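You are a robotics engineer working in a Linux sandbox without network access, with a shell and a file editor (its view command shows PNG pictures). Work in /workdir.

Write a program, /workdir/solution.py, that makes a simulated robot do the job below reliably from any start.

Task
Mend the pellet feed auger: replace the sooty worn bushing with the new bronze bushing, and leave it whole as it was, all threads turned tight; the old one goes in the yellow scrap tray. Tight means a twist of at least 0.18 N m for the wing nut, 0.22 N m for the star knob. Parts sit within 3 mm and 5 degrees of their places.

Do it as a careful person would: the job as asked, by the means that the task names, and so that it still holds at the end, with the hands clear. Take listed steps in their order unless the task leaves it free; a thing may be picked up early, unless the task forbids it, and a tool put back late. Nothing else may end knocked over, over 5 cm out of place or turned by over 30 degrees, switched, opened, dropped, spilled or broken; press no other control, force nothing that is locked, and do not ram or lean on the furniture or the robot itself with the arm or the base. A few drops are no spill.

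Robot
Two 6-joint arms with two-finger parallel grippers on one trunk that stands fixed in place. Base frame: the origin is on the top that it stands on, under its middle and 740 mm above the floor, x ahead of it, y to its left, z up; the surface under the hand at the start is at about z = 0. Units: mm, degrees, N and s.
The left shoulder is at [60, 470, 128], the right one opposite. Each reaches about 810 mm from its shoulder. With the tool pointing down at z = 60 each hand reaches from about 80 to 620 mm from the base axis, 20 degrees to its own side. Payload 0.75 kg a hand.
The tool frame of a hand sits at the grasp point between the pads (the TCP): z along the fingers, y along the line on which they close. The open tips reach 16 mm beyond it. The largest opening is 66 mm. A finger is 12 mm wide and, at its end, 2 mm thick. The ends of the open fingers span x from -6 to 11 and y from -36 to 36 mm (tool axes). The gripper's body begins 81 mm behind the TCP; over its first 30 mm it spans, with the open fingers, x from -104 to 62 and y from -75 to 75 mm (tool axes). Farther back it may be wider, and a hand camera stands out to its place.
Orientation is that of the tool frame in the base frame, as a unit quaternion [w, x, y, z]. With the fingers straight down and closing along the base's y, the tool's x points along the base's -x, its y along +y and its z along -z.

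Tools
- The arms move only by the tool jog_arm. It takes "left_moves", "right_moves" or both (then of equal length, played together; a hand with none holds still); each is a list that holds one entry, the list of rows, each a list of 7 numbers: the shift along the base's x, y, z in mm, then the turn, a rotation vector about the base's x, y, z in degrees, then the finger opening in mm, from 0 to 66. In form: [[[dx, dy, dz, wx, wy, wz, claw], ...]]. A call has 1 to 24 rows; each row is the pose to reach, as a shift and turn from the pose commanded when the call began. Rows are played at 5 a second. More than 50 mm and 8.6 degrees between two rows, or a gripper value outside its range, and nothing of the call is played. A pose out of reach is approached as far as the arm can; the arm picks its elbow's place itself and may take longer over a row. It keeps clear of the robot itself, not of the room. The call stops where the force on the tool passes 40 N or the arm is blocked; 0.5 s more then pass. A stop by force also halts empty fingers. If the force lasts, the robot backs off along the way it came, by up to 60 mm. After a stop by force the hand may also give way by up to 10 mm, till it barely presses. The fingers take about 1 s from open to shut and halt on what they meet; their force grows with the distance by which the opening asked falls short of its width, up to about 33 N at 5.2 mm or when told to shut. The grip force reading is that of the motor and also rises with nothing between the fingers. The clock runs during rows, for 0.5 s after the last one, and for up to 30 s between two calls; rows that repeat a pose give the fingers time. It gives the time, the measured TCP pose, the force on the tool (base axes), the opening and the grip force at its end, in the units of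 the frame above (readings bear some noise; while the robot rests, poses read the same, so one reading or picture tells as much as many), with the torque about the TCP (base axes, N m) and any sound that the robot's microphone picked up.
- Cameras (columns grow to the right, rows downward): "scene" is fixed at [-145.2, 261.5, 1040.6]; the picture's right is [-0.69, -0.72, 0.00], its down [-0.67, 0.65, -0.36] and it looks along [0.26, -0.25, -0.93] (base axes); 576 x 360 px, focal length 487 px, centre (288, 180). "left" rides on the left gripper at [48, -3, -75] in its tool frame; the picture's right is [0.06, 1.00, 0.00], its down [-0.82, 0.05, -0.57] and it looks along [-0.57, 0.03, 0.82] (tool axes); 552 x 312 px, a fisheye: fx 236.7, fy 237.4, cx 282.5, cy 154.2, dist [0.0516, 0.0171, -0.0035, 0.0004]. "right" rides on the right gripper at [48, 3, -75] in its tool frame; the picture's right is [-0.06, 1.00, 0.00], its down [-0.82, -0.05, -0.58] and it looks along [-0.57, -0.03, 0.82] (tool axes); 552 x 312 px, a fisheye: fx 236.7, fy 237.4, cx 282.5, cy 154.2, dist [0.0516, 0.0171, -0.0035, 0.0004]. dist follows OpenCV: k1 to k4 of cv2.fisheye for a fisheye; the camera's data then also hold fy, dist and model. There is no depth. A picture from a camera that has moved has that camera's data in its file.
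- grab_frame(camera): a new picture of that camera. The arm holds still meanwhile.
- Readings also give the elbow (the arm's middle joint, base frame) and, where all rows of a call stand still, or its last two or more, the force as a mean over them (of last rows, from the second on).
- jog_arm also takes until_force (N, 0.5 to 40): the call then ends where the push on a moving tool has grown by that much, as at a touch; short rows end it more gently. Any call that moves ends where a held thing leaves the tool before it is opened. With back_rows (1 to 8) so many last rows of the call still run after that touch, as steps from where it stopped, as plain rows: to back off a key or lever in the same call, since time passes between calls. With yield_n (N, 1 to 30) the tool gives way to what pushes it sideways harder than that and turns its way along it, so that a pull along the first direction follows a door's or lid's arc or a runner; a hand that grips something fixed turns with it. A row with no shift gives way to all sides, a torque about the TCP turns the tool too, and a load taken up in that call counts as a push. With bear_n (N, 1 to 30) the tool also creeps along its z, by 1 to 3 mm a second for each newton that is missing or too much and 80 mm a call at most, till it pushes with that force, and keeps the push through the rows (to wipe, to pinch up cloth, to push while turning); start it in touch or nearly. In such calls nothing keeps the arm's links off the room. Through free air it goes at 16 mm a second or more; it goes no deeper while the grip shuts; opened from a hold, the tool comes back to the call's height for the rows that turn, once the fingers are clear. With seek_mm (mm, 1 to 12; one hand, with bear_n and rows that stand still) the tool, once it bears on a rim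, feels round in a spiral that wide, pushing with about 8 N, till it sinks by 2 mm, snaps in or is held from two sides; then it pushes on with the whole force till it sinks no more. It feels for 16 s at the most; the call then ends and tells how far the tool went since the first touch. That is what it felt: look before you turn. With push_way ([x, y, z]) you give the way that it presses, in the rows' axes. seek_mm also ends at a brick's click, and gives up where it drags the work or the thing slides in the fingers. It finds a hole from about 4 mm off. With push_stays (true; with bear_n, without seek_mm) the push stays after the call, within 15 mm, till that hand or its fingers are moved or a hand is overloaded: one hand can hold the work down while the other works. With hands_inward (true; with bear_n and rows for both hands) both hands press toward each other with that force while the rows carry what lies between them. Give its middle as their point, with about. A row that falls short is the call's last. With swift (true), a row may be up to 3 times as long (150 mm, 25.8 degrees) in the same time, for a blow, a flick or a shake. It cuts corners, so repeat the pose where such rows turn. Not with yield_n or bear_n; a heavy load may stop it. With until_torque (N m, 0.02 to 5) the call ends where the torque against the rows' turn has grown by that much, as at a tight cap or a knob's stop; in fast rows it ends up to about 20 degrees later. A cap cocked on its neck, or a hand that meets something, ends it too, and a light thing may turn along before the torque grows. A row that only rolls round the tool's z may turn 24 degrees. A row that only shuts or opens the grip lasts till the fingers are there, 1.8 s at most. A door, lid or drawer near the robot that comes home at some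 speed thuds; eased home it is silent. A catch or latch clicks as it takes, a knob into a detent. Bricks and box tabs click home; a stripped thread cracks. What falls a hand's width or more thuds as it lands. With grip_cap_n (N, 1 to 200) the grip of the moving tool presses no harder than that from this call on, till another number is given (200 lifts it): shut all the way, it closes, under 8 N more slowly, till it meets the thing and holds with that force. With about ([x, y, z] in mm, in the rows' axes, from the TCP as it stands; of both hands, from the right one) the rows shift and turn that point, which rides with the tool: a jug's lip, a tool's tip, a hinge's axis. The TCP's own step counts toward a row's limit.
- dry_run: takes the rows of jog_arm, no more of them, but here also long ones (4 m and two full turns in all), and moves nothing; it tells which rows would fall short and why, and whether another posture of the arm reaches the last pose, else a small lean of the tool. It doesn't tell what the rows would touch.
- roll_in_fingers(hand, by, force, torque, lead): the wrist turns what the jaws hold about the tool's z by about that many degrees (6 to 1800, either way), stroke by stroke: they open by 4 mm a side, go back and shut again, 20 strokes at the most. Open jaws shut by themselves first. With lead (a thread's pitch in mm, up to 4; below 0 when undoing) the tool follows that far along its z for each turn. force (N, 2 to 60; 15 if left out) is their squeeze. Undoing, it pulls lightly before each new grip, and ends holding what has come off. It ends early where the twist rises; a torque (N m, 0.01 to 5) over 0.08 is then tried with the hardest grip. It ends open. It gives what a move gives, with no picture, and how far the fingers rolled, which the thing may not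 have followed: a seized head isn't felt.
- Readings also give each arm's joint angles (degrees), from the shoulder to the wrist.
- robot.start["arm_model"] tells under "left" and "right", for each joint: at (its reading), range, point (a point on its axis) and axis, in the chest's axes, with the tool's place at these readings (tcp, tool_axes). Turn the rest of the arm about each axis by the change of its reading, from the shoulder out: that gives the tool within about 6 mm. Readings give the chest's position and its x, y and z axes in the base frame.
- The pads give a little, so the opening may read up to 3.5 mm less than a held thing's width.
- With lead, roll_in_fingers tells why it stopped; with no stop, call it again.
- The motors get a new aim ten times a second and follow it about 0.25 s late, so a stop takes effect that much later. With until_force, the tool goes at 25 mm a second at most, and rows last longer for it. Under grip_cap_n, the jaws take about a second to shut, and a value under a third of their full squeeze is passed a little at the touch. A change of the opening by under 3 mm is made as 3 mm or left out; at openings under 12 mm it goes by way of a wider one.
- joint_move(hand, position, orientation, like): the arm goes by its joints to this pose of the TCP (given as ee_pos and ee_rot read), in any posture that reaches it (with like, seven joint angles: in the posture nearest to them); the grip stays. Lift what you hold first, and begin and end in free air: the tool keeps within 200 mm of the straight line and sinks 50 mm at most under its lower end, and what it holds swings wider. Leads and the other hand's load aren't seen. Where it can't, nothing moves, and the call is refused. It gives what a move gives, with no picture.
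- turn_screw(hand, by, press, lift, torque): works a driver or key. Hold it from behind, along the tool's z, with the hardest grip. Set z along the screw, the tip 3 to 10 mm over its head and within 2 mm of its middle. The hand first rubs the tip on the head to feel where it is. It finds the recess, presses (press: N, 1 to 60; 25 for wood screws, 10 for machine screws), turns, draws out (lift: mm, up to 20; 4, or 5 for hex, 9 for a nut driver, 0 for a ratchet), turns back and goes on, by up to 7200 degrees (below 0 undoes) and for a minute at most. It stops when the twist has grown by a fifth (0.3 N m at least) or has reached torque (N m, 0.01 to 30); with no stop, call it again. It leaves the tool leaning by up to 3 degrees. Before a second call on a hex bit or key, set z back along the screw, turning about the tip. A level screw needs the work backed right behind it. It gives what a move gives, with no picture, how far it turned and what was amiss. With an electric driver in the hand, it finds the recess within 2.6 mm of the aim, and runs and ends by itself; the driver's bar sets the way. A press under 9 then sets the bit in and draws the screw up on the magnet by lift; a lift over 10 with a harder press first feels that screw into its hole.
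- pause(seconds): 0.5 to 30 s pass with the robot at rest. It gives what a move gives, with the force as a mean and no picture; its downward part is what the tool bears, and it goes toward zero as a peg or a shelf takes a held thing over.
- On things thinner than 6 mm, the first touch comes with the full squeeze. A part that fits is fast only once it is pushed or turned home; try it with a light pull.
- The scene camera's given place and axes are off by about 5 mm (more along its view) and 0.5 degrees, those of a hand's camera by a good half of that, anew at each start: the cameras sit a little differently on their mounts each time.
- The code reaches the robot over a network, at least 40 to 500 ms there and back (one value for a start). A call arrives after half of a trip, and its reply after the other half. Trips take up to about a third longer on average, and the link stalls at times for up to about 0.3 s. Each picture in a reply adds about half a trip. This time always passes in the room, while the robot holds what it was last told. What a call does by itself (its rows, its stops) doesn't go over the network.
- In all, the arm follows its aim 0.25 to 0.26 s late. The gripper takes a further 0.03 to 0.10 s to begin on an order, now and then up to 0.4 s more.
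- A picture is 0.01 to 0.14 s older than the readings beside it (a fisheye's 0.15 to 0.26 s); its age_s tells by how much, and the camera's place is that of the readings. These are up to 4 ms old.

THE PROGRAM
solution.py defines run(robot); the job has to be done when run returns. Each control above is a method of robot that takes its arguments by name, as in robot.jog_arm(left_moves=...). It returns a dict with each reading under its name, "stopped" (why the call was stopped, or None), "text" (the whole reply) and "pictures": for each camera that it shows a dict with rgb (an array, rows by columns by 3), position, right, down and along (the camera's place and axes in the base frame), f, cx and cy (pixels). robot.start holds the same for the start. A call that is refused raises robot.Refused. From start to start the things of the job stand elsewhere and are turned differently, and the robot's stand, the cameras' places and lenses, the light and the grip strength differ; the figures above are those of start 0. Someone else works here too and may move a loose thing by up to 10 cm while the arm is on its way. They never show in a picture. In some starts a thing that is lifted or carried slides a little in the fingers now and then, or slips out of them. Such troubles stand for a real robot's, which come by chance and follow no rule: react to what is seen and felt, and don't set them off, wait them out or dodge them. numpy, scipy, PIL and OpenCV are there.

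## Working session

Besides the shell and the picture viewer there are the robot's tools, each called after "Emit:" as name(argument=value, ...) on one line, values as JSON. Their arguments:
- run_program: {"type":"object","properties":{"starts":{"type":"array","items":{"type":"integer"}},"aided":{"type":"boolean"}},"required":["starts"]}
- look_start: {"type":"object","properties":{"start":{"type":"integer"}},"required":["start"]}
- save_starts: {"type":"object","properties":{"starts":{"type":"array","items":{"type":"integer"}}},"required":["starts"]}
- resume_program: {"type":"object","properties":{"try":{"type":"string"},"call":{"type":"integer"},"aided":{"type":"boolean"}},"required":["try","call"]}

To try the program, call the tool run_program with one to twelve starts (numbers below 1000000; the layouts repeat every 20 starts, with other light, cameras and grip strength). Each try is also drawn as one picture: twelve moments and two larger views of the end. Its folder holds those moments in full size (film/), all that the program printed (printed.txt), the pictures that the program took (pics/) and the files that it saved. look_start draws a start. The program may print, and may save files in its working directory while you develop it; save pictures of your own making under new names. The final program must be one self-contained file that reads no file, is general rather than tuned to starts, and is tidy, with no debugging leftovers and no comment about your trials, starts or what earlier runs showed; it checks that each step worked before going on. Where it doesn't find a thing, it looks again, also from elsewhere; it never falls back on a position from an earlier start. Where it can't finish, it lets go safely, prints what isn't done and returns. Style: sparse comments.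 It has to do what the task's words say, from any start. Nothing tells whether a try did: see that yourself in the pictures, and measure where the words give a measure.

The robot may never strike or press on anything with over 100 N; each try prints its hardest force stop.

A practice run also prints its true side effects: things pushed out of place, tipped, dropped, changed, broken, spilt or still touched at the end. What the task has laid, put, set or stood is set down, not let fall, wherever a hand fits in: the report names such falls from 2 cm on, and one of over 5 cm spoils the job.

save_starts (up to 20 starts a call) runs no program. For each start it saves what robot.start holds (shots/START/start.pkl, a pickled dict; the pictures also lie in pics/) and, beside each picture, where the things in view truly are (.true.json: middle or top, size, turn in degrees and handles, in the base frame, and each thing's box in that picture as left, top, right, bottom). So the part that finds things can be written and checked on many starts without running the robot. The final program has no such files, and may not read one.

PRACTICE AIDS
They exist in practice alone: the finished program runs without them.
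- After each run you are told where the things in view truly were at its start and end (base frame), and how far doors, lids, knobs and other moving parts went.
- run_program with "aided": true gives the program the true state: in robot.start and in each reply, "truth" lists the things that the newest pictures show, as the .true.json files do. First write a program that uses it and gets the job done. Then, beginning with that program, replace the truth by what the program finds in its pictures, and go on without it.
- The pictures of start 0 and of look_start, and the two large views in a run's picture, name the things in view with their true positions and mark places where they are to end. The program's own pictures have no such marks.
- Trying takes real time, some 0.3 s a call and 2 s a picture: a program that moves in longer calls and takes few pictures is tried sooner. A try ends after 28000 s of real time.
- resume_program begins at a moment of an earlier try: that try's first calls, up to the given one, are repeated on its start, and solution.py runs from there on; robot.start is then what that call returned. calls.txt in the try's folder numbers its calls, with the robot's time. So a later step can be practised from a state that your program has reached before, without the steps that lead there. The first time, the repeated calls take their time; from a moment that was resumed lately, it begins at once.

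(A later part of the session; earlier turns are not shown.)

```bash
cd /workdir && cat src/30_model.py src/50_plan.py src/60_find.py
```

```text
def cloud(solids):
    return np.vstack([s.points() for s in solids])


class Kind:
    """How a part looks and is held: pinch is the pads' height over its foot, period the turn between like grips.

    Fallen gives the same pinch and width for a part that has tipped over, rests the tilts and spins at which it can lie."""

    def __init__(self, edges, bulk, pinch, width, period, pitch=0.0, travel=0.0, fallen=None, rests=()):
        self.edges, self.bulk, self.points = edges, bulk, cloud(bulk)
        self.low, self.high = self.points.min(0), self.points.max(0)
        self.pinch, self.width, self.period, self.pitch, self.travel = pinch, width, period, pitch, travel
        self.fallen, self.rests = fallen, [(0, 0), *rests]

    def grip(self, T):
        """The pinch, the width and the opening to come with, for the part at T."""
        pinch, width = self.fallen if tilt_of(T) > 30 else (self.pinch, self.width)
        return pinch, width, min(66.0, width + 20)

    def laid(self, tilt, spin=0.0):
        """Its pose on the table when tilted so far, with its pinch over the origin."""
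        T = pose(rot(Y * tilt) @ rot(Z * spin))
        body = cloud([s for s in self.bulk if s.radius] or self.bulk)
        return nudge(T, np.r_[-self.grip(T)[0] * T[0, 2], 0, -carry(T, body)[:, 2].min(), 0, 0, 0])

    def holds(self, T, step, lean, along, cant):
        """Poses of a hand, in the frame of the part at T, that leans so far ahead and cants so far sideways."""
        pinch, tilt, turns = self.grip(T)[0], tilt_of(T), np.arange(0, 360, step)
        if tilt < 30:
            point = pose(rot(X * cant), (along, 0, pinch + abs(lean) / 15 + abs(cant) / 3))
            hands = [T @ point @ hand_pose((0, 0, 0), turn, lean) for turn in turns]
        else:
            point = np.maximum(carry(T, Z * pinch), (-np.inf, -np.inf, 5 + abs(lean) / 12))
            yaws = yaw_of(T) + turns if tilt > 150 else heading(T[:3, 2]) + np.array([0, 180])
            hands = [hand_pose(point, yaw, lean) for yaw in yaws]
        return inv(T) @ np.array(hands) @ pose(p=-Z * PADS)


PADS = 12.0  # how far beyond the TCP the pads pinch
# The auger's frame: origin on the table under the shaft, x along the plate. Its chute may be on either side.
STUD = 55.0
STUD_THREAD, STUD_TOP, SHOULDER, SHAFT_THREAD, SHAFT_TOP = 116.0, 128.0, 136.0, 150.0, 164.0
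HOUSING = [block(-85.4, 85.4, -60.3, 60.3, 0, 4), Solid(4, 80, radius=30.5, rims=()), block(-70, 70, -36, 36, 80, 94),
           block(-23.1, 23.1, -74.5, 74.5, 20, 61.3, plain=True), ring(10.4, 93, 94),
           *(ring(4.7, 4, 9.5, (70.2 * i, 45.2 * j)) for i in (-1, 1) for j in (-1, 1)),
           *(ring(6.85, 94, 106, (STUD * i, 0)) for i in (-1, 1)),
           *(Solid(106, STUD_TOP, (STUD * i, 0), 3, plain=True) for i in (-1, 1)),
           Solid(94, SHOULDER, radius=6, plain=True), Solid(SHOULDER, SHAFT_TOP, radius=4, plain=True)]
HOUSING_POINTS = cloud(HOUSING)
SEATED_PLATE = block(-70, 70, -20, 20, 106, 116)
TRAY = [ring(None, 0, 25, outline=rounded(64.5, 49.5, 8))]
TRAY_POINTS = cloud([block(-65, 65, -50, -45, 0, 25), block(-65, 65, 45, 50, 0, 25),
                     block(-65, -60, -50, 50, 0, 25), block(60, 65, -50, 50, 0, 25)])
TRAY_FLOOR = 4.0
ROBOT_POINTS = np.vstack([cloud([Solid(0, 30, radius=45), Solid(0, 150, radius=25)]),
                          *(Solid(0, z, (60, y), r).points(10) for y in (-470, 470) for z, r in ((30, 100), (170, 50)))])
# How each is spotted from afar: a colour, the level and half sizes of its patch, and the shape.
AUGER_MARK = "red", 113, (70, 20), HOUSING + [SEATED_PLATE]
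TRAY_MARK = "yellow", 15, (65, 50), TRAY

ARC = np.radians(np.linspace(20, 170, 12))
BUSHING = Kind([Solid(12, 24, radius=17, bore=6.4), Solid(0, 12, radius=10, rims=(0,))],
               [Solid(12, 24, radius=17), Solid(0, 12, radius=10)], 19, 32, 15,
               fallen=(18, 32), rests=((60, 0), (90, 0), (180, 0)))
PLATE = Kind([block(-70, 70, -20, 20, 0, 10), ring(6.8, 0, 10), *(ring(3.45, 0, 10, (STUD * i, 0)) for i in (-1, 1))],
             [block(-70, 70, -20, 20, 0, 10)], 5.5, 39.5, 180)
NUT = Kind([ring(7.04, 0, 11, bore=3.1),
            *(Wire(np.c_[i * (12 + 5.1 * np.cos(ARC)), 0 * ARC + 1.76 * j, 13.6 + 6.2 * np.sin(ARC)]) for i in (-1, 1) for j in (-1, 1))],
           [Solid(0, 11, radius=7), block(-17, 17, -2, 2, 4, 20)], 7.5, 12.5, 180, pitch=1.0, travel=6.3,
           fallen=(13.6, 32), rests=((90, 72), (90, 108)))
GEAR = Kind([ring(24, 0, 14, outline=lobed(24, 28, 3.6, 2), bore=4.3)], [Solid(0, 14, radius=28)], 6, 53.2, 15,
            fallen=(7, 53.2), rests=((90, 0),))
KNOB = Kind([ring(14, 15, 28.5, outline=lobed(6, 16.85, 3.05, 10)), Solid(0, 15, radius=8, plain=True)],
            [Solid(15, 28.5, radius=17), Solid(0, 15, radius=8)], 20.5, 30, 60, pitch=1.25, travel=8.0,
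            fallen=(21.7, 31), rests=((64, 30), (90, 30), (180, 0)))


class Part:
    """One part. Its pose is in the auger's frame while it is on its pin, else in the base frame, or None if not known.

    Its gates are the heights at which it may catch on its way down the pin, each with the play that it has there."""

    def __init__(self, name, kind, seat, gates, colour=None, pinned=True):
        self.name, self.kind, self.seat, self.gates, self.colour = name, kind, upright(seat), gates, colour
        self.top = gates[0][0]
        self.pinned, self.pose, self.last_seen = pinned, self.seat if pinned else None, None
        self.lifted_at = 0.0

    def tilt(self):
        """How it lies, or lay before it was lifted."""
        return self.lifted_at if self.pose is None else tilt_of(self.pose)

    def lose(self, T):
        self.pinned, self.pose, self.last_seen = False, None, T[:3, 3]


Places = collections.namedtuple("Places", "costs poses rise")
HAND_BOXES = [((-104, -75, -135), (62, 75, -81)), ((20, -25, -100), (66, 25, -62)), ((-55, -55, -245), (55, 55, -135))]
HAND_CORNERS = np.array([(x, y, high[2]) for low, high in HAND_BOXES for x in (low[0], high[0]) for y in (low[1], high[1])])
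KNUCKLES = [(-10, -30, -40), (-10, 30, -40)]
STROKE_OPEN = 45.0


def outside(P, low, high):
    return np.maximum(np.subtract(low, P), P - high).max(1)


def clearance(tool, opening, points, kind=None, grasp=None):
    """How far the hand, and what it holds, stays from the points and the hand's body from the table."""
    near = points[np.abs(points - tool[:3, 3] + 110 * tool[:3, 2]).max(1) < 200]
    room = carry(tool, HAND_CORNERS)[:, 2].min() - 8
    if len(near):
        P = carry(inv(tool), near)
        x, y, back = P[:, 0], np.abs(P[:, 1]) - opening / 2, 16 - P[:, 2]
        fingers = np.max([-2 - 0.365 * back - x, x - 7.7 - 0.2 * back, -y, y - 2.1 - 0.43 * back, -back, back - 97], 0)
        room = min(room, fingers.min(), *(outside(P, *box).min() - 5 for box in HAND_BOXES))
        if kind is not None:
            room = min(room, outside(carry(inv(grasp), P), kind.low, kind.high).min())
    return room


def forearm_clearance(arm, q, points):
    tall = points[points[:, 2] > 110]
    elbow, wrist = arm.chain.links(q)[2][[2, 4]]
    t = np.clip((tall - wrist) @ (elbow - wrist) / norm(elbow - wrist) ** 2, 0, 1)
    return np.linalg.norm(tall - wrist - t[:, None] * (elbow - wrist), axis=1).min(initial=500) - 45


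def hump(lean, share):
    """How far a leaning hand rises on its way back, so that the lower finger stays clear."""
    return 0.45 * abs(lean) * np.sin(np.pi * share)


def lean_of(tool):
    return 180 - tilt_of(tool)


class Planner:
    """Rates poses and ways of one arm among obstacle points."""

    def __init__(self, arm, points):
        self.arm, self.points, self.known = arm, points, {}

    def strains(self, tools, opening, rise, strokes):
        """What it costs the arm to work at each of these poses and rise from it, or inf; strokes turn half a round from there."""
        arm = self.arm
        # A hold that is already taken gets some leeway.
        spare, dip = (0.3, 5) if arm.load else (0.0, 1)
        q = arm.postures(tools)
        strain = np.maximum(arm.strain(q), arm.strain(arm.postures(raised(tools, rise))))
        from_base = np.maximum(np.abs(carry_all(tools, KNUCKLES) - arm.shoulder * (1, 1, 0)) - Z * 80, 0)
        strain = np.maximum(strain, (185 - np.linalg.norm(from_base, axis=2).min(1)) / 32)
        tips = carry_all(tools, [(x, y * opening / 2, 16) for x in (-2, 7.7) for y in (-1, 1)])
        fine = (strain <= 1 + spare) & (tips[..., 2].min(1) > -dip) & (carry_all(tools, HAND_CORNERS)[..., 2].min(1) > 8.5)
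        if strokes:
            fine &= np.abs(q[:, 5] + 180 * arm.chain.sense) < arm.LIMITS[5, 1]
        return np.where(fine, strain + np.abs(q[:, 5]) / 600, np.inf)

    def crowding(self, tool, opening, rise, strokes):
        """What the things around such a pose add to its cost."""
        if any(norm(d[:3]) < 45 and norm(d[3:]) < 25 for d in (gap(raised(tool, rise), T) for T in self.arm.shunned)):
            return np.inf
        poses = [(raised(tool, dz), opening) for dz in np.linspace(0, rise, 4)]
        if strokes:
            poses += [(raised(rolled(tool, 180 * t), hump(lean_of(tool), t)), STROKE_OPEN) for t in np.linspace(0, 1, 13)]
        room = min(12, forearm_clearance(self.arm, self.arm.postures(tool[None])[0], self.points))
        for T, gape in poses:
            room = min(room, clearance(T, gape, self.points))
            if room < 0.5:
                return np.inf
        return 1.5 * (1 - room / 12)

    def cheapest(self, tools, extras, work, bound=np.inf, count=1):
        """So many of the poses, as (cost, index), that cost least and less than bound; work is (opening, rise, strokes)."""
        least, found = extras + self.strains(tools, *work), []
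        for i in np.argsort(least)[:150]:
            if least[i] >= bound:
                break
            key = (np.round(tools[i, :3] * (100, 100, 100, 1)).astype(int).tobytes(), work)
                self.known[key] = self.crowding(tools[i], *work)
            if least[i] + self.known[key] < bound:
                found = sorted([*found, (least[i] + self.known[key], i)])[:count]
                bound = found[-1][0] if len(found) == count else bound
        return found

    def placing(self, kind, grasp, opening, places, bound=np.inf):
        """The cheapest of the places for a part held so, as (cost, pose); the pose is None if there is none."""
        costs, poses, rise = places
        if len(poses) and tilt_of(poses[0]) % 179 > 1:
            # A tilted part is spun about its axis till the fingers close level.
            poses = np.vstack([rolled(poses, yaw_of(inv(grasp)) + turn) for turn in (0, 180)])
            costs = np.tile(costs, 2)
        strokes = kind.pitch > 0 and bool((poses[:, 2, 3] > 100).any())
        for cost, i in self.cheapest(poses @ inv(grasp), costs, (opening, rise, strokes), bound) if len(poses) else ():
            return cost, poses[i]
        return np.inf, None

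    def hold(self, kind, source, rise, places, strokes=False, step=15):
        """The cheapest hold on a part at source with which it also gets to one of the places, or None."""
        if not len(places.poses):
            return None
        best, opening = (np.inf, None), kind.grip(source)[2]
        slant = abs(tilt_of(source) - tilt_of(places.poses[0])) / 2
        leans = range(-52, 53, 4) if slant > 10 else range(-42, 43, 6)
        ways = itertools.product(leans, *(((0, 15, -15, 30, -30), (0, 6, -6)) if kind is PLATE else ((0,), (0,))))
        ways = [(abs(abs(lean) - slant) / 9 + 0.4 * (lean < 0) + abs(along) / 10 + abs(cant) / 3, lean, along, cant) for lean, along, cant in ways]
        for base, *way in sorted(ways):
            if base >= best[0]:
                break
            holds = kind.holds(source, step if strokes or kind.period == 15 else kind.period, *way)
            for first, i in self.cheapest(source @ holds, base, (opening, rise, strokes), best[0], 4):
                second, _ = self.placing(kind, inv(holds[i]), opening, places, best[0] - first)
                best = min(best, (first + second, holds[i]), key=lambda option: option[0])
        if best[1] is None and step > 5 and (strokes or kind is BUSHING):
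            return self.hold(kind, source, rise, places, strokes, 5)
        return best[1]

    def place_for_load(self, places):
        arm = self.arm
        return self.placing(arm.load.kind, arm.grasp, min(66.0, round(arm.opening) + 20), places)[1]

    def room_at(self, q, opening):
        arm = self.arm
        tool, kind = arm.tool_at(q), arm.load and arm.load.kind
        lowest = carry(tool @ arm.grasp, kind.points)[:, 2].min() if kind else tool[2, 3] - 16
        return min(lowest, clearance(tool, opening, self.points, kind, arm.grasp), forearm_clearance(arm, q, self.points))

    def ascent(self, q, opening):
        """Joint poses, with their heights, that lead up from q, sidestepping where the arm or the room asks for it."""
        arm, way = self.arm, []
        while True:
            tool = arm.tool_at(q)
            way.append((tool[2, 3], q))
            inward = (arm.shoulder - tool[:3, 3] + 200 * tool[:3, 2]) * (1, 1, 0)
            best = -np.inf, None
            for step, turn in [(0, 0), *((step, turn) for step in (18, 36) for turn in (0, 60, -60, 120, -120, 180))]:
                if tool[2, 3] > 340 or best[0] > 20 - step / 6:
                    break
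                new = arm.reach(pose(tool[:3, :3], tool[:3, 3] + rot(Z * turn) @ inward / norm(inward) * step + Z * 40),
                                spare=max(0, arm.strain(q) - 1) + 0.2)
                if new is not None:
                    new[5] = q[5] + wrap(new[5] - q[5])
                    best = max(best, (min(21, self.room_at(new, opening)) - step / 6, new), key=lambda option: option[0])
            q = best[1]
            if q is None:
                return way

    def room_along(self, way, opening):
        steps = (np.linspace(a, b, 2 + int((np.abs(b - a) * (1, 1, 1, 0.5, 0.5, 0.2)).max() / 1.2)) for a, b in zip(way, way[1:]))
        return min(self.room_at(q, opening) for step in steps for q in step)

    def route(self, goal, opening):
        """Legs, each a list of joint poses, that lead to the goal over everything in between; none if there is no way."""
        start = self.arm.q
        wanted = min(20, self.room_at(start, opening) - 1, self.room_at(goal, opening) - 1)
        best = self.room_along([start, goal], opening), [[goal]]
        ascents = [] if best[0] >= wanted else [self.ascent(q, opening) for q in (start, goal)]
        for height, via in [*((height, []) for height in range(130, 371, 40)), (250, [Arm.HOME]), (370, [Arm.HOME])]:
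            if best[0] >= wanted:
                break
            up, down = ([q for i, (z, q) in enumerate(way) if not i or z < height + 20] for way in ascents)
            room = self.room_along(up + via + down[::-1], opening)
            if room > best[0] + 1:
                best = room, [leg for leg in (up[1:], via, down[-1:], down[-2::-1]) if leg]
        return best[1] if best[0] >= min(wanted, 2) else []


def tint(view, name):
    """How much each pixel has the colour of that name, from 0 to 1, whatever the light's cast."""
    light = np.log(view.rgb.astype(np.float32) + 12)
    ratios = light[..., :2] - light[..., 1:]
    u, v = np.moveaxis(ratios - np.median(ratios[(view.lab[..., 0] > 45) & ~view.masked], 0), -1, 0)
    strength = {"red": (u - np.maximum(v, 0) - 0.15) / 0.3, "yellow": (v - 1.5 * u - 0.1) / 0.2,
                "bronze": np.minimum(u + v - 0.2, 2 * v - u) / 0.3}[name]
    return cv2.GaussianBlur(np.clip(strength, 0, 1), (0, 0), 0.8)


def morph(mask, operation, radius):
    disc = cv2.getStructuringElement(cv2.MORPH_ELLIPSE, (2 * radius + 1,) * 2)
    return cv2.morphologyEx(mask.astype(np.uint8), operation, disc) > 0


def regions(mask, least):
    count, labels, stats, _ = cv2.connectedComponentsWithStats(mask.astype(np.uint8), connectivity=4)
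    return [labels == i for i in range(1, count) if stats[i, cv2.CC_STAT_AREA] >= least]


def busy(view, limit):
    """Pixels that are on an edge or dark, as no bare table is."""
    lab = cv2.GaussianBlur(view.lab, (0, 0), 0.9)
    slope = np.hypot(*(np.linalg.norm(cv2.Sobel(lab, cv2.CV_32F, i, 1 - i) / 8, axis=2) for i in (0, 1)))
    return (slope > limit) | (lab[..., 0] < 30)


def tabletop(view):
    """Pixels of the wide plain stretches."""
    marks = sum(regions(busy(view, 1.6), 30), view.masked | (np.linalg.norm(view.lab[..., 1:], axis=2) > 30))
    wide = regions(morph(~marks, cv2.MORPH_ERODE, 3 if view.k is None else 9), 2000 if view.k is None else 800)
    return morph(sum(wide, np.zeros_like(marks)), cv2.MORPH_DILATE, 3 if view.k is None else 9)


class Table:
    """A map of the table: where it is bare, and what stands on it besides the job's things."""

    CELL, LOW, HIGH = 4.0, np.array([-40.0, -600.0]), np.array([640.0, 600.0])
    TALLEST = 270.0

    def __init__(self):
        self.grid = np.stack(np.meshgrid(*(np.arange(a, b, self.CELL) for a, b in zip(self.LOW, self.HIGH)), [0.0], indexing="ij"), -1)[:, :, 0]
        self.bare = np.zeros(self.grid.shape[:2], bool)
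        self.obstacles = self.cells(24) + Z * self.TALLEST

    def index(self, P):
        i = np.clip(np.round((np.asarray(P)[..., :2] - self.LOW) / self.CELL).astype(int), 0, np.subtract(self.bare.shape, 1))
        return i[..., 0], i[..., 1]

    def cells(self, step):
        return self.grid[::int(step / self.CELL), ::int(step / self.CELL)].reshape(-1, 3)

    def slope(self, cells, middle):
        """Points over the cells that rise from the one nearest to the work, as a thing that leans away from it."""
        distance = np.linalg.norm(cells - middle, axis=1)
        return cells + Z * np.minimum(2 * (distance - distance.min()) + 20, self.TALLEST)[:, None]

    def assume_full(self, middle):
        cells = self.cells(16)
        self.obstacles = self.slope(cells[np.linalg.norm(cells - middle, axis=1) > 90], middle)

    def covered(self, points, margin):
        """The cells under these points, with a margin."""
        mask = np.zeros(self.bare.shape, bool)
        mask[self.index(points)] = True
        return morph(morph(mask, cv2.MORPH_CLOSE, 3), cv2.MORPH_DILATE, round(margin / self.CELL))

    def chart(self, views, middle, known):
        """Maps the table from the views; known are points of the things that count apart."""
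        distance, none = np.linalg.norm(self.grid - middle, axis=2), np.zeros_like(self.bare)
        plain = (morph(self.top(view, tabletop(view), 0)[0] > 0.5, cv2.MORPH_ERODE, 1) for view in views)
        bare = sum((r for mask in plain for r in regions(mask, 30) if distance[r].min() < 380), none)
        bare = morph(sum((r for r in regions(morph(bare, cv2.MORPH_OPEN, 2), 2000) if distance[r].min() < 250), none), cv2.MORPH_DILATE, 1)
        rest = ~morph(bare, cv2.MORPH_DILATE, 1) & ~self.covered(np.vstack([known, ROBOT_POINTS]), 24)
        blocked = morph(morph(rest, cv2.MORPH_OPEN, 9), cv2.MORPH_CLOSE, 12)
        self.bare = morph(bare, cv2.MORPH_DILATE, 1) & ~blocked
        self.obstacles = np.vstack([ROBOT_POINTS, *(self.slope(self.grid[::3, ::3][r[::3, ::3]], middle) for r in regions(blocked, 300))])

    def top(self, view, image, z):
        """The image as it lies on the level z, and where the view shows that level."""
        uv = view.pixels(self.grid + Z * z)
        seen = view.clear(uv)
        return view.sample(uv, image.astype(np.float32)) * seen, seen

    def stamp(self, cue, seen, half, count, yaws=range(0, 180, 6)):
        """The best places, as (score, pose), of a rectangle that holds the cue while its surround does not."""
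        def mean(part):
            return np.divide(*(cv2.filter2D(a.astype(np.float32), -1, part / part.sum()) + b for a, b in ((cue, 0), (seen, 0.15))))

        n = int(norm(half) / self.CELL) + 6
        cells = np.stack(np.mgrid[-n:n + 1, -n:n + 1], -1) * self.CELL
        outs = [(np.abs(cells @ rot(Z * yaw)[:2, :2]) - half).max(-1) for yaw in yaws]
        scores = [mean(out < 0) - 1.5 * mean((out > 5) & (out < 22)) for out in outs]
        best, turn, found = np.max(scores, 0), np.argmax(scores, 0), []
        for _ in range(count):
            i = np.unravel_index(best.argmax(), best.shape)
            found.append((best[i], upright(self.grid[i], yaws[turn[i]])))
            best[np.linalg.norm(self.grid - self.grid[i], axis=2) < max(40, 0.7 * max(half))] = -1
        return [place for place in found if place[0] > 0.12]

    def spot(self, view, colour, z, half, shape):
        """Places of a big coloured thing whose edges the view bears out, as (score, pose), the best first."""
        found = []
        for score, guess in self.stamp(*self.top(view, tint(view, colour), z), half, 3):
            T, share = fit_part(view, shape, guess, np.diag(np.square([8, 8, 3, 0.7, 0.7, 6])), (7, 5, 4, 3, 3, 2, 2, 2), step=4)
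            found.append((score * share, upright(T[:3, 3] * (1, 1, 0), yaw_of(T))))
        return sorted(found, key=lambda place: -place[0])

    def blobs(self, views, points, colour, half):
        """Small things on the table, as (score, pose), apart from the things that the points stand for."""
        relief = np.zeros(self.bare.shape, np.float32)
        np.maximum.at(relief, self.index(points), points[:, 2])
        relief = cv2.dilate(cv2.morphologyEx(relief, cv2.MORPH_CLOSE, np.ones((5, 5), np.uint8)), np.ones((3, 3), np.uint8))
        cue, weight = 0, 0
        for view in views:
            marks = tint(view, colour) if colour else morph(busy(view, 3.5), cv2.MORPH_CLOSE, 2)
            top, seen = self.top(view, marks, 10)
            eye = view.pose[:3, 3]
            for z in (3, *range(10, int(min(self.TALLEST, eye[2])), 10)):
                seen &= relief[self.index(self.grid + (eye - self.grid) * max(z - 10, 0) / (eye[2] - 10))] < z
            cue, weight = cue + top * seen, weight + seen
        yaws = range(0, 180, 6) if half[0] > 2 * half[1] else (0,)
        return self.stamp(cue / np.maximum(weight, 1), weight > 0, half, 10, yaws)

    def bareness(self, p):
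        return cv2.blur(self.bare.astype(np.float32), (11, 11))[self.index(p)]

    def room(self, taken):
        """A function that gives how far a place is from all that is not bare table."""
        used = np.zeros(self.bare.shape, np.uint8)
        used[self.index(taken)] = 1
        free = self.bare & (cv2.morphologyEx(used, cv2.MORPH_CLOSE, np.ones((5, 5), np.uint8)) == 0)
        distance = cv2.distanceTransform(np.pad(free, 1).astype(np.uint8), cv2.DIST_L2, 5)[1:-1, 1:-1] * self.CELL
        return lambda p: distance[self.index(p)]
```

```bash
cd /workdir && cat src/65_bench.py src/10_geom.py
```

```text
class Bench:
    """What is known of the things on the table, and the moving about and looking that keeps it true."""

    HOVER = 35.0

    def __init__(self, robot):
        self.robot, self.cal, self.table = robot, Calibration(), Table()
        self.arms = [Arm(robot, name, self.cal) for name in ("left", "right")]
        shaft = (SHAFT_TOP, 3.0), (SHAFT_THREAD, 2.4)
        self.old = Part("worn bushing", BUSHING, (0, 0, 82), shaft)
        self.new = Part("new bushing", BUSHING, (0, 0, 82), (*shaft, (SHOULDER, 0.5), (94, 0.5)), "bronze", pinned=False)
        self.plate = Part("retainer plate", PLATE, (0, 0, 106), (*shaft, (SHOULDER, 0.8), (STUD_TOP, 0.9), (STUD_THREAD, 1.0)), "red")
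        self.nuts = [Part(f"{which} wing nut", NUT, (STUD * i, 0, STUD_THREAD), [(STUD_TOP, 0.7)])
                     for which, i in (("first", 1), ("second", -1))]
        self.gear = Part("drive gear", GEAR, (0, 0, SHOULDER), [(SHAFT_TOP, 0.9), (SHAFT_THREAD, 0.4)])
        self.knob = Part("star knob", KNOB, (0, 0, SHAFT_THREAD), [(SHAFT_TOP, 0.7)])
        self.parts = [self.old, self.new, self.plate, *self.nuts, self.gear, self.knob]
        self.tray, self.scene_shift = None, np.zeros(3)

    @property
    def arm(self):
        """The arm that works on the auger."""
        return self.arms[0]

    def where(self, part):
        return self.cal.auger() @ part.pose if part.pinned else part.pose

    def holder(self, part):
        return next((arm for arm in self.arms if arm.load is part), None)

    def lying(self, without=None):
        """The parts that are in no hand and whose place is known."""
        return [p for p in self.parts if p is not without and p.pose is not None]

    def things(self, without=None):
        """Points on the auger, the tray and the parts."""
        points = [carry(self.cal.auger(), HOUSING_POINTS), *(carry(self.where(p), p.kind.points) for p in self.lying(without))]
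        return np.vstack(points + ([] if self.tray is None else [carry(self.tray, TRAY_POINTS)]))

    def planner(self, arm, without=None):
        return Planner(arm, np.vstack([self.things(without), self.table.obstacles]))

    def hiders(self, arm, without=None):
        """What may hide edges, as (solids, pose)."""
        solids = [(p.kind.bulk, self.where(p)) for p in self.lying(without)]
        return solids + ([(arm.load.kind.bulk, arm.tool @ arm.grasp)] if arm.load else [])

    def check_load(self, arm):
        if arm.load and arm.opening < 2:
            part, arm.load = arm.load, None
            part.lose(arm.tool @ arm.grasp)
            raise Trouble(f"the {part.name} slipped out of the fingers")

    def go(self, arm, goal, claw=66.0):
        """Takes the hand through free air to a true pose, or to joint angles; a hand that holds something stays shut."""
        claw = None if arm.load else claw
        q = goal if np.ndim(goal) == 1 else arm.reach(goal, spare=0.4)
        for _ in range(0 if q is None else 2):
            if arm.adrift:
                arm.resync()
            for leg in self.planner(arm).route(q, max(arm.opening, claw or 0)):
                reply = arm.travel(leg, claw)
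                self.check_load(arm)
                if reply["stopped"]:
                    break
            if np.abs(arm.q - q).max() < 2.5:
                return
            arm.adrift = True
        arm.shunned.append(goal if q is None else arm.tool_at(q))
        raise Trouble("the arm finds no way to a pose")

    def home(self, arm):
        if np.abs(arm.q - Arm.HOME).max() > 3:
            self.go(arm, Arm.HOME)

    def use(self, arm):
        """Clears the other arm away, and calibrates this one before its first work."""
        self.home(self.arms[arm is self.arm])
        if not arm.calibrated and not self.calibrate(arm):
            raise Trouble(f"the {arm.name} hand cannot make out the auger")

    def glance(self, arm, target, distance, floor, turn=0.0):
        """Takes the hand, no lower than floor, to where its camera looks down on the target; tells whether it can."""
        hands, costs = [], []
        for lean in (20, 5, 35, -10, -25, -40):
            for aside in (0, 25, -25, 55, -55, 90, -90):
                hand = hand_pose((0, 0, 0), heading(target - arm.shoulder) + arm.side * (turn + aside), lean)
                hand[:3, 3] = target - carry(hand, arm.lens[:3, 3] + rot(-Y * 18) @ Z * distance)
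                hands.append(raised(hand, max(0, floor - hand[2, 3])))
                costs.append(abs(lean - 15) / 25 + abs(aside) / 60)
        found = self.planner(arm).cheapest(np.array(hands), costs, (66.0, 0, False))
        if found:
            self.go(arm, hands[found[0][1]])
        return bool(found)

    def see_auger(self, arm, wide=False):
        view, to_auger = arm.look(), inv(self.cal.auger())
        plated = self.plate.pinned and self.plate.pose[2, 3] < self.plate.seat[2, 3] + 3
        shape = HOUSING + [SEATED_PLATE] * int(plated)
        others = [(solids, to_auger @ T) for solids, T in self.hiders(arm, self.plate if plated else None)]
        if wide and arm.opening > 60:
            arm.fit_fingers(view)
        view.fits = arm.fit_auger(view, shape, others, wide)
        if wide and plated and not view.fits:
            for _, T in self.table.spot(view, *AUGER_MARK)[:1]:
                T = rolled(T, 180 * (T[:3, 0] @ self.cal.auger()[:3, 0] < 0))
                view.fits = arm.fit_auger(view, shape, others, wide, inv(T) @ view.pose)
        return view

    def calibrate(self, arm):
        """Looks at the auger from several sides; tells whether it is there."""
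        good = 0
        for n, turn in enumerate((60, 0, -60, 120, 20, -100, 80)):
            if self.glance(arm, self.cal.auger()[:3, 3] + Z * 100, *((215, 225) if good else (250, 255)), turn):
                good += self.see_auger(arm, wide=True).fits
            if good >= 4 or (n >= 2 and not good):
                break
        arm.calibrated = good >= 2
        return arm.calibrated

    def scene(self):
        for arm in self.arms:
            self.home(arm)
        view = View(self.robot.grab_frame(camera="scene")["pictures"]["scene"])
        view.pose = pose(p=self.scene_shift) @ view.read
        return view

    def overview(self, arm):
        """Pictures of the table from high above."""
        self.home(self.arms[arm is self.arm])
        return [self.see_auger(arm) if arm.calibrated else arm.look()
                for x, y in ((230, -140), (180, 60), (330, 60), (180, 300), (330, 420))
                if self.glance(arm, np.array([x, y * arm.side, 0.0]), 420, 305)]

    def sweeps(self, near, views=None):
        """Ever wider looks for something, each a list of views."""
        if views:
            yield views
        arm = next((arm for arm in self.arms if arm.load), self.arm)
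        if near is not None:
            self.use(arm)
            for turn in (0, 80):
                yield [arm.look()] if self.glance(arm, near * (1, 1, 0), 330, 200, turn) else []
        yield [self.scene(), *self.overview(arm)]
        self.use(self.arms[arm is self.arm])
        yield self.overview(self.arms[arm is self.arm])

    def find_auger(self, views):
        """Tries the likeliest places of the auger until a hand's camera bears one out."""
        found = [(score, T, view) for view in views for score, T in self.table.spot(view, *AUGER_MARK)]
        for _, T, view in sorted(found, key=lambda place: -place[0])[:2]:
            self.cal.suppose(T)
            self.table.assume_full(T[:3, 3])
            self.arms.sort(key=lambda arm: norm(arm.shoulder - T[:3, 3]))
            self.home(self.arms[1])
            if self.calibrate(self.arm):
                self.scene_shift += (self.cal.auger()[:3, 3] - T[:3, 3]) * (view.k is None)
                return True
        self.table = Table()
        return False

    def find_tray(self, views=None):
        for views in self.sweeps(None if views else self.tray[:3, 3], views):
            found = [(score + 0.1 * (view.k is not None), T) for view in views
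                     for score, T in self.table.spot(view, *TRAY_MARK) if score > 0.25]
            if found:
                self.tray = max(found, key=lambda place: place[0])[1]
                return
        raise Trouble("the yellow tray is not to be found")

    def see_tray(self, arm):
        """Corrects the tray's place from just above it, or seeks it if it has gone."""
        view = arm.look()
        T, share = fit_part(view, TRAY, slide_into_place(view, TRAY, self.tray, 24), np.diag(np.square([6, 6, 2, 0.3, 0.3, 4])),
                            (9, 7, 5, 4, 3, 2, 2), self.hiders(arm), step=3)
        if share < 0.55:
            self.find_tray()
            raise Trouble("the tray is not where it was")
        self.tray = upright(T[:3, 3] * (1, 1, 0), yaw_of(T))

    def survey(self):
        scene = self.scene()
        if not (self.arm.calibrated or self.find_auger([scene]) or any(self.find_auger(self.overview(arm)) for arm in list(self.arms))):
            raise Trouble("the auger is not to be found")
        scene.pose = pose(p=self.scene_shift) @ scene.read
        views = [scene, *self.overview(self.arm)]
        self.find_tray(views)
        self.table.chart(views, self.cal.auger()[:3, 3], self.things())
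        self.search(self.new, views)

    def match(self, view, part, guesses, spread, camera=None, others=()):
        """Fits the part's edges from each guess; gives the best pose and its share of edges met."""
        fits = [fit_part(view, part.kind.edges, guess, np.diag(np.square(spread)), (7, 5, 4, 3, 2, 2), others, camera) for guess in guesses]
        return max(fits, key=lambda fit: fit[1])

    def see_part(self, arm, part, guesses=None, view=None):
        """Corrects the part's pose from a close look; tells whether it is there."""
        view = view or (self.see_auger(arm) if part.pinned else arm.look())
        turns = {NUT: range(-75, 91, 15), KNOB: range(-24, 25, 12), GEAR: (-5, 0, 5)}.get(part.kind, (0,))
        guesses = [rolled(T, turn) for T in guesses or [self.where(part)] for turn in (turns if tilt_of(T) < 30 else (0,))]
        spread = [0.7, 0.7, 2, 0.3, 0.3, 6] if part.pinned else [2, 2, 1.5, 0.01, 0.01, 6]
        if not part.pinned:
            guesses += [slide_into_place(view, part.kind.edges, T, 24) for T in guesses]
        T, share = self.match(view, part, guesses, spread, others=[(HOUSING, self.cal.auger()), *self.hiders(arm, part)])
        if share < 0.55:
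            return False
        local = inv(self.cal.auger()) @ T
        part.pose = upright((*part.seat[:2, 3], local[2, 3]), yaw_of(local)) if part.pinned else T
        return True

    def see_load(self, arm, view=None):
        """Finds how the part sits in the fingers, also where it has slid or swung in them."""
        view, part = view or arm.look(), arm.load
        self.check_load(arm)
        spread = [1.5, 0.3, 1.5, 0.7, 2, 5 if part.kind is NUT else 2]
        guesses = [rolled(arm.grasp, turn) for turn in ((0, -22, 22) if part.kind is NUT else (0,))]
        T, share = self.match(view, part, guesses, spread, arm.mount())
        if share < 0.7:
            pads = pose(p=Z * PADS)
            guesses = [pads @ pose(rot(Y * tip), (x, 0, z)) @ inv(pads) @ guess for guess in guesses
                       for x in (-4, 0, 4) for z in (0, 4) for tip in (-9, 0, 9)]
            T, share = max((T, share + 0.1), self.match(view, part, guesses, spread, arm.mount()), key=lambda fit: fit[1])
        if share > 0.6:
            arm.grasp = T
        return view

    def blobs(self, part, views):
        """Where the views show something that may be the part, the likeliest first."""
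        def likelihood(score, p):
            near = 1 if part.last_seen is None else 1 / (1 + norm((p - part.last_seen)[:2]) / 200)
            return score * near * (1 if part.colour else 0.3 + self.table.bareness(p))

        points, high = np.vstack([self.things(part), self.table.obstacles]), part.kind.high
        found = self.table.blobs(views, points, part.colour, high[:2] if part.kind is PLATE else high[[0, 0]])
        return [T for score, T in sorted(found, key=lambda blob: -likelihood(blob[0], blob[1][:3, 3]))]

    def rests(self, kind, T):
        """All the ways in which a part may lie there."""
        return [rolled(T, yaw) @ kind.laid(tilt, spin) for tilt, spin in kind.rests
                for yaw in {0: (0,), 180: range(0, kind.period, 15)}.get(tilt, range(0, 360, 15))]

    def inspect(self, part, blob):
        """Looks closely at something on the table; tells whether it is the part."""
        for arm, distance in ((arm, distance) for arm in self.arms for distance in (150, 210) if not arm.load):
            if norm(blob[:3, 3] - arm.shoulder) > 760:
                continue
            self.use(arm)
            if self.glance(arm, blob[:3, 3] + Z * 10, distance, 80):
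                view = arm.look()
                near = [T for T in self.blobs(part, [view]) if norm(T[:3, 3] - blob[:3, 3]) < 40]
                return bool(near) and self.see_part(arm, part, self.rests(part.kind, near[0]), view)
        return False

    def on_pin(self, part):
        """Looks whether a part that was let go over its pin has come to rest on it."""
        seat = self.cal.auger() @ part.seat
        if part.last_seen is None or norm((part.last_seen - seat[:3, 3])[:2]) > 15:
            return False
        self.use(self.arm)
        if not self.glance(self.arm, seat[:3, 3] + Z * 20, 160, SHAFT_TOP + 55, 45):
            return False
        part.pinned, part.pose = True, part.seat
        heights = (part.kind.travel,) if part.kind.pitch else (0, *(gate - seat[2, 3] for gate, _ in part.gates[1:]))
        if not self.see_part(self.arm, part, [raised(seat, height) for height in heights]):
            part.pinned, part.pose = False, None
        return part.pinned

    def search(self, part, views=None):
        """Finds a part whose place is not known."""
        if part.pose is not None or self.holder(part) or self.on_pin(part):
            return
        tried = []
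        for views in self.sweeps(part.last_seen, views):
            for blob in self.blobs(part, views)[:3] if views else ():
                if sum(norm(blob[:3, 3] - p) < 25 for p in tried) < 2:
                    tried.append(blob[:3, 3])
                    if self.inspect(part, blob):
                        return
        raise Trouble(f"the {part.name} is not to be found")


"""Mends the pellet feed auger: strips it, swaps the bushing and builds it up again."""
import collections
import functools
import itertools

import cv2
import numpy as np
from scipy.spatial.transform import Rotation

X, Y, Z = np.eye(3)
DOWN = np.diag([-1.0, 1.0, -1.0])


def rot(w):
    return cv2.Rodrigues(np.radians(np.asarray(w, float)))[0]


def rotvec(R):
    return Rotation.from_matrix(R).as_rotvec(degrees=True)


def pose(R=np.eye(3), p=(0, 0, 0)):
    T = np.eye(4)
    T[:3, :3], T[:3, 3] = R, p
    return T


def inv(T):
    return pose(T[:3, :3].T, -T[:3, :3].T @ T[:3, 3])


def carry(T, P):
    return np.asarray(P, float) @ T[:3, :3].T + T[:3, 3]


def carry_all(poses, P):
    return np.asarray(P, float) @ poses[:, :3, :3].transpose(0, 2, 1) + poses[:, None, :3, 3]


def nudge(T, d):
    """T, or a stack of poses, shifted by d[:3] and turned by d[3:] about its own origin, in its parent's axes."""
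    T = np.array(T)
    T[..., :3, :3] = rot(d[3:]) @ T[..., :3, :3]
    T[..., :3, 3] += d[:3]
    return T


def gap(A, B):
    """The nudge that takes B to A."""
    return np.r_[A[:3, 3] - B[:3, 3], rotvec(A[:3, :3] @ B[:3, :3].T)]


def raised(T, dz):
    return pose(p=Z * dz) @ T


def rolled(T, angle):
    return T @ pose(rot(Z * angle))


def upright(p, yaw=0.0):
    return pose(rot(Z * yaw), p)


def hand_pose(p, yaw, lean=0.0):
    """Fingers down at p; a positive lean takes the wrist away from the camera's side."""
    return pose(rot(Z * yaw) @ rot(Y * lean) @ DOWN, p)


def yaw_of(T):
    return np.degrees(np.arctan2(-T[0, 1], T[1, 1]))


def heading(v):
    return np.degrees(np.arctan2(v[1], v[0]))


def tilt_of(T):
    return np.degrees(np.arccos(np.clip(T[2, 2], -1, 1)))


def wrap(a, period=360.0):
    return (a + period / 2) % period - period / 2


def norm(v):
    return float(np.linalg.norm(v))


class Chain:
    """The joint chain of one arm, as the motors read it."""

    def __init__(self, model, chest):
        self.live = [i for i, a in enumerate(model["axis"]) if norm(a) > 0.5]
        self.at = np.array(model["at"])[self.live]
        self.points = np.array(model["point"])[self.live] + chest
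        axes = np.array(model["axis"])[self.live]
        self.axes = axes / np.linalg.norm(axes, axis=1)[:, None]
        self.limits = np.array(model["range"], float)[self.live]
        self.tool = pose(Rotation.from_matrix(np.array(model["tool_axes"]).T).as_matrix(), np.array(model["tcp"]) + chest)
        tool, axes, points = self.links(np.zeros(6))
        self.sense = np.sign(axes[0, 2])
        self.bones = points[2] - points[1], norm(points[4] - points[2]), norm(tool[:3, 3] - points[4])

    def links(self, q):
        """The tool's pose, and each joint's axis and a point on it."""
        R, p, axes, points = np.eye(3), np.zeros(3), np.zeros((6, 3)), np.zeros((6, 3))
        for i, turn in enumerate(q - self.at):
            axes[i], points[i] = R @ self.axes[i], R @ self.points[i] + p
            R = R @ rot(self.axes[i] * turn)
            p = points[i] - R @ self.points[i]
        return pose(R, p) @ self.tool, axes, points

    def forward(self, q):
        return self.links(q)[0]

    def inverse(self, goals):
        """Joint angles for a stack of poses, with the elbow up; one that is too far gets a stretched elbow."""
        upper, fore, hand = self.bones
        x, y, z = (goals[:, :3, 3] - hand * goals[:, :3, 2] - self.points[1]).T
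        crook, upper = np.arctan2(upper[0], upper[2]), norm(upper)
        bend = np.arccos(np.clip((x * x + y * y + z * z - upper ** 2 - fore ** 2) / (2 * upper * fore), -1, 1))
        swing = np.arctan2(y, x)
        stoop = np.arctan2(np.hypot(x, y), z) - np.arctan2(fore * np.sin(bend), upper + fore * np.cos(bend))
        M = Rotation.from_euler("ZY", np.c_[swing, stoop + bend]).inv().as_matrix() @ goals[:, :3, :3]
        return np.degrees(np.c_[self.sense * swing, stoop - crook, bend + crook, self.sense * np.arctan2(M[:, 1, 2], M[:, 0, 2]),
                                np.arccos(np.clip(M[:, 2, 2], -1, 1)), self.sense * np.arctan2(M[:, 2, 1], -M[:, 2, 0])])

    def solve(self, goal, q):
        """Joint angles near q for the goal, or None."""
        q = np.array(q, float)
        for _ in range(25):
            T, axes, points = self.links(q)
            e = gap(goal, T)
            if np.abs(e).max() < 0.01:
                return q
            J = np.vstack([np.radians(np.cross(axes, T[:3, 3] - points).T), axes.T])
            step = np.linalg.solve(J.T @ J + 1e-4 * np.eye(6), J.T @ e)
            q += step * min(1.0, 25 / np.abs(step[:5]).max())
        return None
```

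```bash
cd /workdir && ls runs | tail -8; grep -n 'STEP' runs/030_start61/trace.txt | tail -3; awk '/STEP 12/{f=1} f' runs/030_start61/trace.txt | sed 's/  */ /g; s/\[ /[/g' | cut -c1-150 | head -110
```

```text
026_start61
027_start0
028_start1
029_start1
029_start21
030_start54
030_start56
030_start61
425:443 743s STEP 10 fit the second wing nut
492:511 871s STEP 11 fit the drive gear
515:535 904s STEP 12 fit the star knob
535 904s STEP 12 fit the star knob
536 906s mv [110. -111.4 226.9] y-44 t18 err [-0.3 -1.3 0.2 0.3 -0.1 -0.1] op 50.40 F [0.5 0.1 -3.8] tw -0.03
537 911s mv [163.9 -281.1 227.2] y-150 t18 err [0.4 -0.8 -1.3 -0. 0.2 -0.2] op 50.40 F [4.3 6.8 2.1] tw 0.01
538 913s mv [161.7 -279.1 68.7] y-150 t18 err [-1.8 1.4 0.3 0.3 -0.1 0. ] op 50.40 F [0.4 1.9 4.1] tw 0.03
540 914s pic 57 part star knob [158.8 -283.7 -1.4] y-90 t0 moved [-10.4 -4.3 -1.7 0. -0. 24.1] n 10 share 0.87 [([164.0, -287.0, 15.0], 30.0, 0)]
541 917s mv [161.7 -281.5 32.2] y-150 t18 err [-0.3 0.3 0.5 0.2 -0.1 -0. ] op 50.40 F [0.7 2.4 4.1] tw 0.05
542 918s shut star knob 29.30
543 920s mv [161.9 -281.6 67.1] y-150 t18 err [0.5 0.1 0.8 0.2 0.3 0. ] op 29.30 F [-0.7 1.2 -6.7] tw 0.02
545 921s pic 58 held star knob [6.4 0.1 31.4] y-59 t18 moved [-0.7 0. -0.8 -0. -0.2 0.3] n 1 share 0.71 [([164.0, -286.0, 51.0], 30.0, 0)]
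546 924s mv [161.7 -282.1 227.1] y-150 t18 err [-0.3 -0.9 -0.5 0.3 -0.3 0.3] op 29.30 F [-0.9 -1.1 -4.5] tw -0.02
547 926s mv [110.2 -108. 207.6] y136 t18 err [-0. 1.4 -0.2 -0.2 -0. 0.1] op 29.30 F [-2.7 -7.4 -2.9] tw 0.05
549 927s pic 59 auger True 0.76 213 corr [0.1 -0.1 -0.2 -0. 0. 0. ] at [111.2 -107.8 208.2] y136 t18
549 927s pic 59 held star knob [6.7 -0. 31.7] y-59 t19 moved [0.3 -0.1 0.3 -0.1 1.7 -0.3] n 1 share 0.82 [([116.0, -109.0, 192.0], -45.0, 0)]
550 928s mv [111.4 -109.3 199.8] y135 t19 err [0.9 0.8 -0.3 0.1 -0.1 -0.2] op 29.30 F [2.5 9.6 2.6] tw -0.00
551 929s mv [110.9 -109.8 199.6] y136 t19 err [0.4 0.4 -0.5 -0.1 0.1 0.1] op 29.30 F [1.4 8.7 1. ] tw 0.01
552 930s mv [110.7 -110.2 199.8] y136 t19 err [0.2 -0.1 -0.3 -0.1 0.1 0.1] op 29.30 F [3.9 9.1 2.3] tw 0.00
553 932s mv [111.2 -109.9 194.3] y135 t20 err [0.6 0.3 3.7 0.4 -0.2 -0.2] op 29.30 F [1.7 -0.2 14.1] tw 0.01
553 932s gate MISS [0.5 -0.8] 0.70 next [-0.3 0.6]
554 932s mv [109.5 -110.4 199. ] y136 t19 err [-1.7 -0.5 -0.3 -0.4 -0.1 0.5] op 29.30 F [-0.3 1.5 -5.2] tw 0.02
555 933s mv [110.7 -111.3 202.8] y135 t20 err [0.7 -0.9 2.7 0.3 -0. 0. ] op 29.30 F [0.5 -2.6 -5.9] tw 0.06
556 934s mv [111. -110.7 200.5] y135 t19 err [1.1 -0.3 0.4 -0. -0. -0.1] op 29.30 F [0.2 -1.3 1.2] tw -0.00
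557 935s mv [110.7 -110.2 199.2] y135 t19 err [0.8 0.3 -0.9 -0.1 0. -0. ] op 29.30 F [-0.4 -1.1 1.9] tw 0.01
558 937s mv [109.4 -110.1 190.5] y136 t20 err [-0.1 0.8 -0.1 0.3 -0.1 0.3] op 29.30 F [1.7 4.6 4.8] tw 0.03
558 937s gate passed [0.3 1.2] 0.70 next [0. 0.9]
559 938s mv [109.3 -109.2 188.1] y135 t20 err [-0.4 1. -0. 0.1 0. -0.3] op 29.40 F [1.1 3. 5.5] tw -0.01
560 939s ! jog_arm ['stopped in row 3 (right hand): the torque grew by the amount asked; ']
560 939s mv [109.5 -109.3 188. ] y121 t19 err [0.4 -0. -1.4 38.3 -39.1 155.7] op 29.80 F [-0.4 0.5 0. ] tw -0.05
561 940s twist 0.32 3.57
562 940s twist 0.28 3.06
563 942s twist 0.25 2.98
564 942s twist 0.26 3.09
565 944s twist 0.21 2.86
566 944s twist 0.28 2.79
567 945s twist 0.17 2.24
568 946s twist 0.15 2.39
569 947s twist 0.18 2.39
570 948s twist 0.16 2.04
571 949s twist 0.11 2.00
572 950s twist 0.12 1.89
573 952s mv [111.6 -110.6 188.9] y136 t19 err [2. -0.7 -1.4 0.1 -0.3 0.4] op 45.00 F [-0.8 0.1 4.1] tw 0.02
574 953s mv [110. -110.5 189. ] y136 t19 err [0.5 -0.6 -1.3 -0.3 -0. 0.6] op 45.00 F [-3. -8.2 -3.9] tw 0.02
575 954s mv [110.1 -109. 190.4] y136 t19 err [0.6 1. 0.1 0.3 -0.2 0.4] op 45.00 F [1.5 5.5 -0.8] tw 0.05
576 955s shut star knob 32.50
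577 956s ! jog_arm ['stopped in row 3 (right hand): the torque grew by the amount asked; ']
577 956s mv [110. -109.3 191.5] y119 t20 err [0.4 0.6 1.8 38.4 -39. 153.4] op 33.00 F [-0.3 -0.7 3.9] tw -0.08
578 957s twist 0.32 3.25
579 958s twist 0.29 3.41
580 959s twist 0.23 3.22
581 960s twist 0.26 2.94
582 961s twist 0.21 2.87
583 962s twist 0.24 2.83
584 963s twist 0.17 2.72
585 964s twist 0.15 2.60
586 964s twist 0.17 2.78
587 965s twist 0.14 2.23
588 966s twist 0.08 1.89
589 967s twist 0.01 1.89
590 969s mv [108.5 -108.9 187.3] y136 t19 err [-1. 1. -2.8 -0.3 -0.4 0.8] op 44.80 F [0.4 1. 3.1] tw -0.02
591 970s mv [109.3 -110.6 186.5] y136 t19 err [-0.2 -0.6 -3.5 -0.3 -0.4 0.9] op 44.80 F [3. 9.7 0.5] tw -0.03
592 971s mv [110.7 -110.4 188.2] y136 t19 err [1.2 -0.5 -1.8 -0.2 -0.2 0.8] op 44.80 F [-0.5 0.6 -4.7] tw 0.01
593 972s mv [109.1 -108.7 189.4] y136 t19 err [-0.4 1.2 -0.6 0.3 -0.4 0.8] op 44.80 F [1.9 3.1 -3.1] tw 0.03
594 973s shut star knob 31.60
595 974s ! jog_arm ['stopped in row 3 (right hand): the torque grew by the amount asked; ']
595 974s mv [109.9 -109.6 188.5] y123 t19 err [0.4 0.3 -0.9 38.5 -39.1 157.7] op 30.40 F [0.9 1.7 -0.4] tw -0.11
596 975s twist 0.28 3.08
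597 976s twist 0.28 2.88
598 977s twist 0.33 2.95
599 978s twist 0.24 2.70
600 979s twist 0.24 2.58
601 980s twist 0.16 2.33
602 980s twist 0.22 2.16
603 981s twist 0.20 2.25
604 982s twist 0.14 1.52
605 983s twist 0.20 1.96
606 984s twist 0.10 1.69
607 985s twist 0.11 1.60
608 987s mv [109. -109. 189.3] y136 t20 err [-0.6 1. -0.4 0.2 -0.1 0.4] op 45.40 F [-0.2 1.1 4.6] tw 0.03
609 988s shut star knob 32.40
610 992s mv [108.1 -107.4 190.3] y-42 t20 err [-1.5 2.5 1.2 0.9 -0.6 2.3] op 29.80 F [0.9 4.6 2.1] tw 0.18
611 994s mv [109.9 -109. 188. ] y136 t19 err [0.3 1. -1.1 -0. -0.2 0.2] op 44.80 F [0.2 -0.4 3.5] tw 0.01
612 995s shut star knob 30.00
613 999s mv [108.8 -108.6 187. ] y-42 t19 err [-0.8 1.3 -1.5 0.4 -0.8 2.2] op 29.50 F [-0.7 -2. -5.4] tw 0.15
614 1002s mv [110.3 -108.6 187.4] y136 t19 err [0.7 1.3 -1.1 -0. -0.2 0.2] op 45.40 F [0.3 0.1 2.9] tw -0.02
615 1003s shut star knob 29.40
616 1007s mv [110.2 -109.6 186.5] y-42 t19 err [0.6 0.3 -1.4 0.2 -0.8 2.2] op 29.40 F [1.8 1.6 -0.1] tw 0.22
617 1010s mv [110.7 -108.2 187.3] y136 t19 err [1.1 1.7 -0.6 0.3 -0.4 0.4] op 45.40 F [0.8 0. 1.9] tw 0.03
618 1010s mv [109.8 -110.2 186.6] y136 t19 err [0.2 -0.3 -1.2 -0.3 0. 0.8] op 45.40 F [2.2 8.1 1. ] tw 0.02
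619 1011s mv [109. -107.9 187.1] y136 t19 err [-0.6 2.1 -0.8 0.3 -0.2 0.5] op 45.40 F [3.2 10.3 2.9] tw 0.02
620 1012s mv [108.7 -108.9 187.2] y136 t20 err [-0.9 1.1 -0.6 0.2 -0.1 0.6] op 45.40 F [3.3 10.3 0.2] tw 0.01
621 1014s shut star knob 29.40
622 1015s ! jog_arm ['stopped in row 3 (right hand): the torque grew by the amount asked; ']
622 1015s mv [109.8 -109.2 187. ] y121 t19 err [0.2 0.8 -0.3 38.2 -38.9 155.7] op 30.00 F [1.3 4.3 0.5] tw -0.08
623 1016s twist 0.36 3.27
624 1016s twist 0.33 3.06
625 1018s twist 0.27 2.70
626 1018s twist 0.22 2.37
627 1019s twist 0.20 2.41
628 1020s twist 0.21 2.67
629 1021s twist 0.17 2.15
630 1022s twist 0.18 2.36
631 1023s twist 0.18 2.05
632 1024s twist 0.10 1.50
633 1025s twist 0.09 1.25
634 1026s twist 0.07 1.53
635 1028s mv [111.4 -109.2 186.3] y136 t19 err [1.8 0.7 -1.2 -0.1 -0. 0.1] op 45.40 F [0.1 0.7 3.5] tw 0.05
636 1028s mv [109.5 -109.1 185.3] y136 t19 err [-0.1 0.8 -2.2 0. -0. 0.6] op 45.40 F [2.7 8.3 1. ] tw 0.02
637 1029s mv [109.2 -110.2 186.1] y136 t19 err [-0.4 -0.3 -1.4 -0.1 0. 0.7] op 45.40 F [1.7 4.7 -3.3] tw -0.01
638 1030s mv [109.8 -109.2 187.2] y136 t19 err [0.2 0.7 -0.3 0.2 -0.2 0.7] op 45.40 F [0.9 1.5 -3.3] tw -0.01
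639 1031s shut star knob 32.50
640 1032s ! jog_arm ['stopped in row 3 (right hand): the torque grew by the amount asked; ']
```

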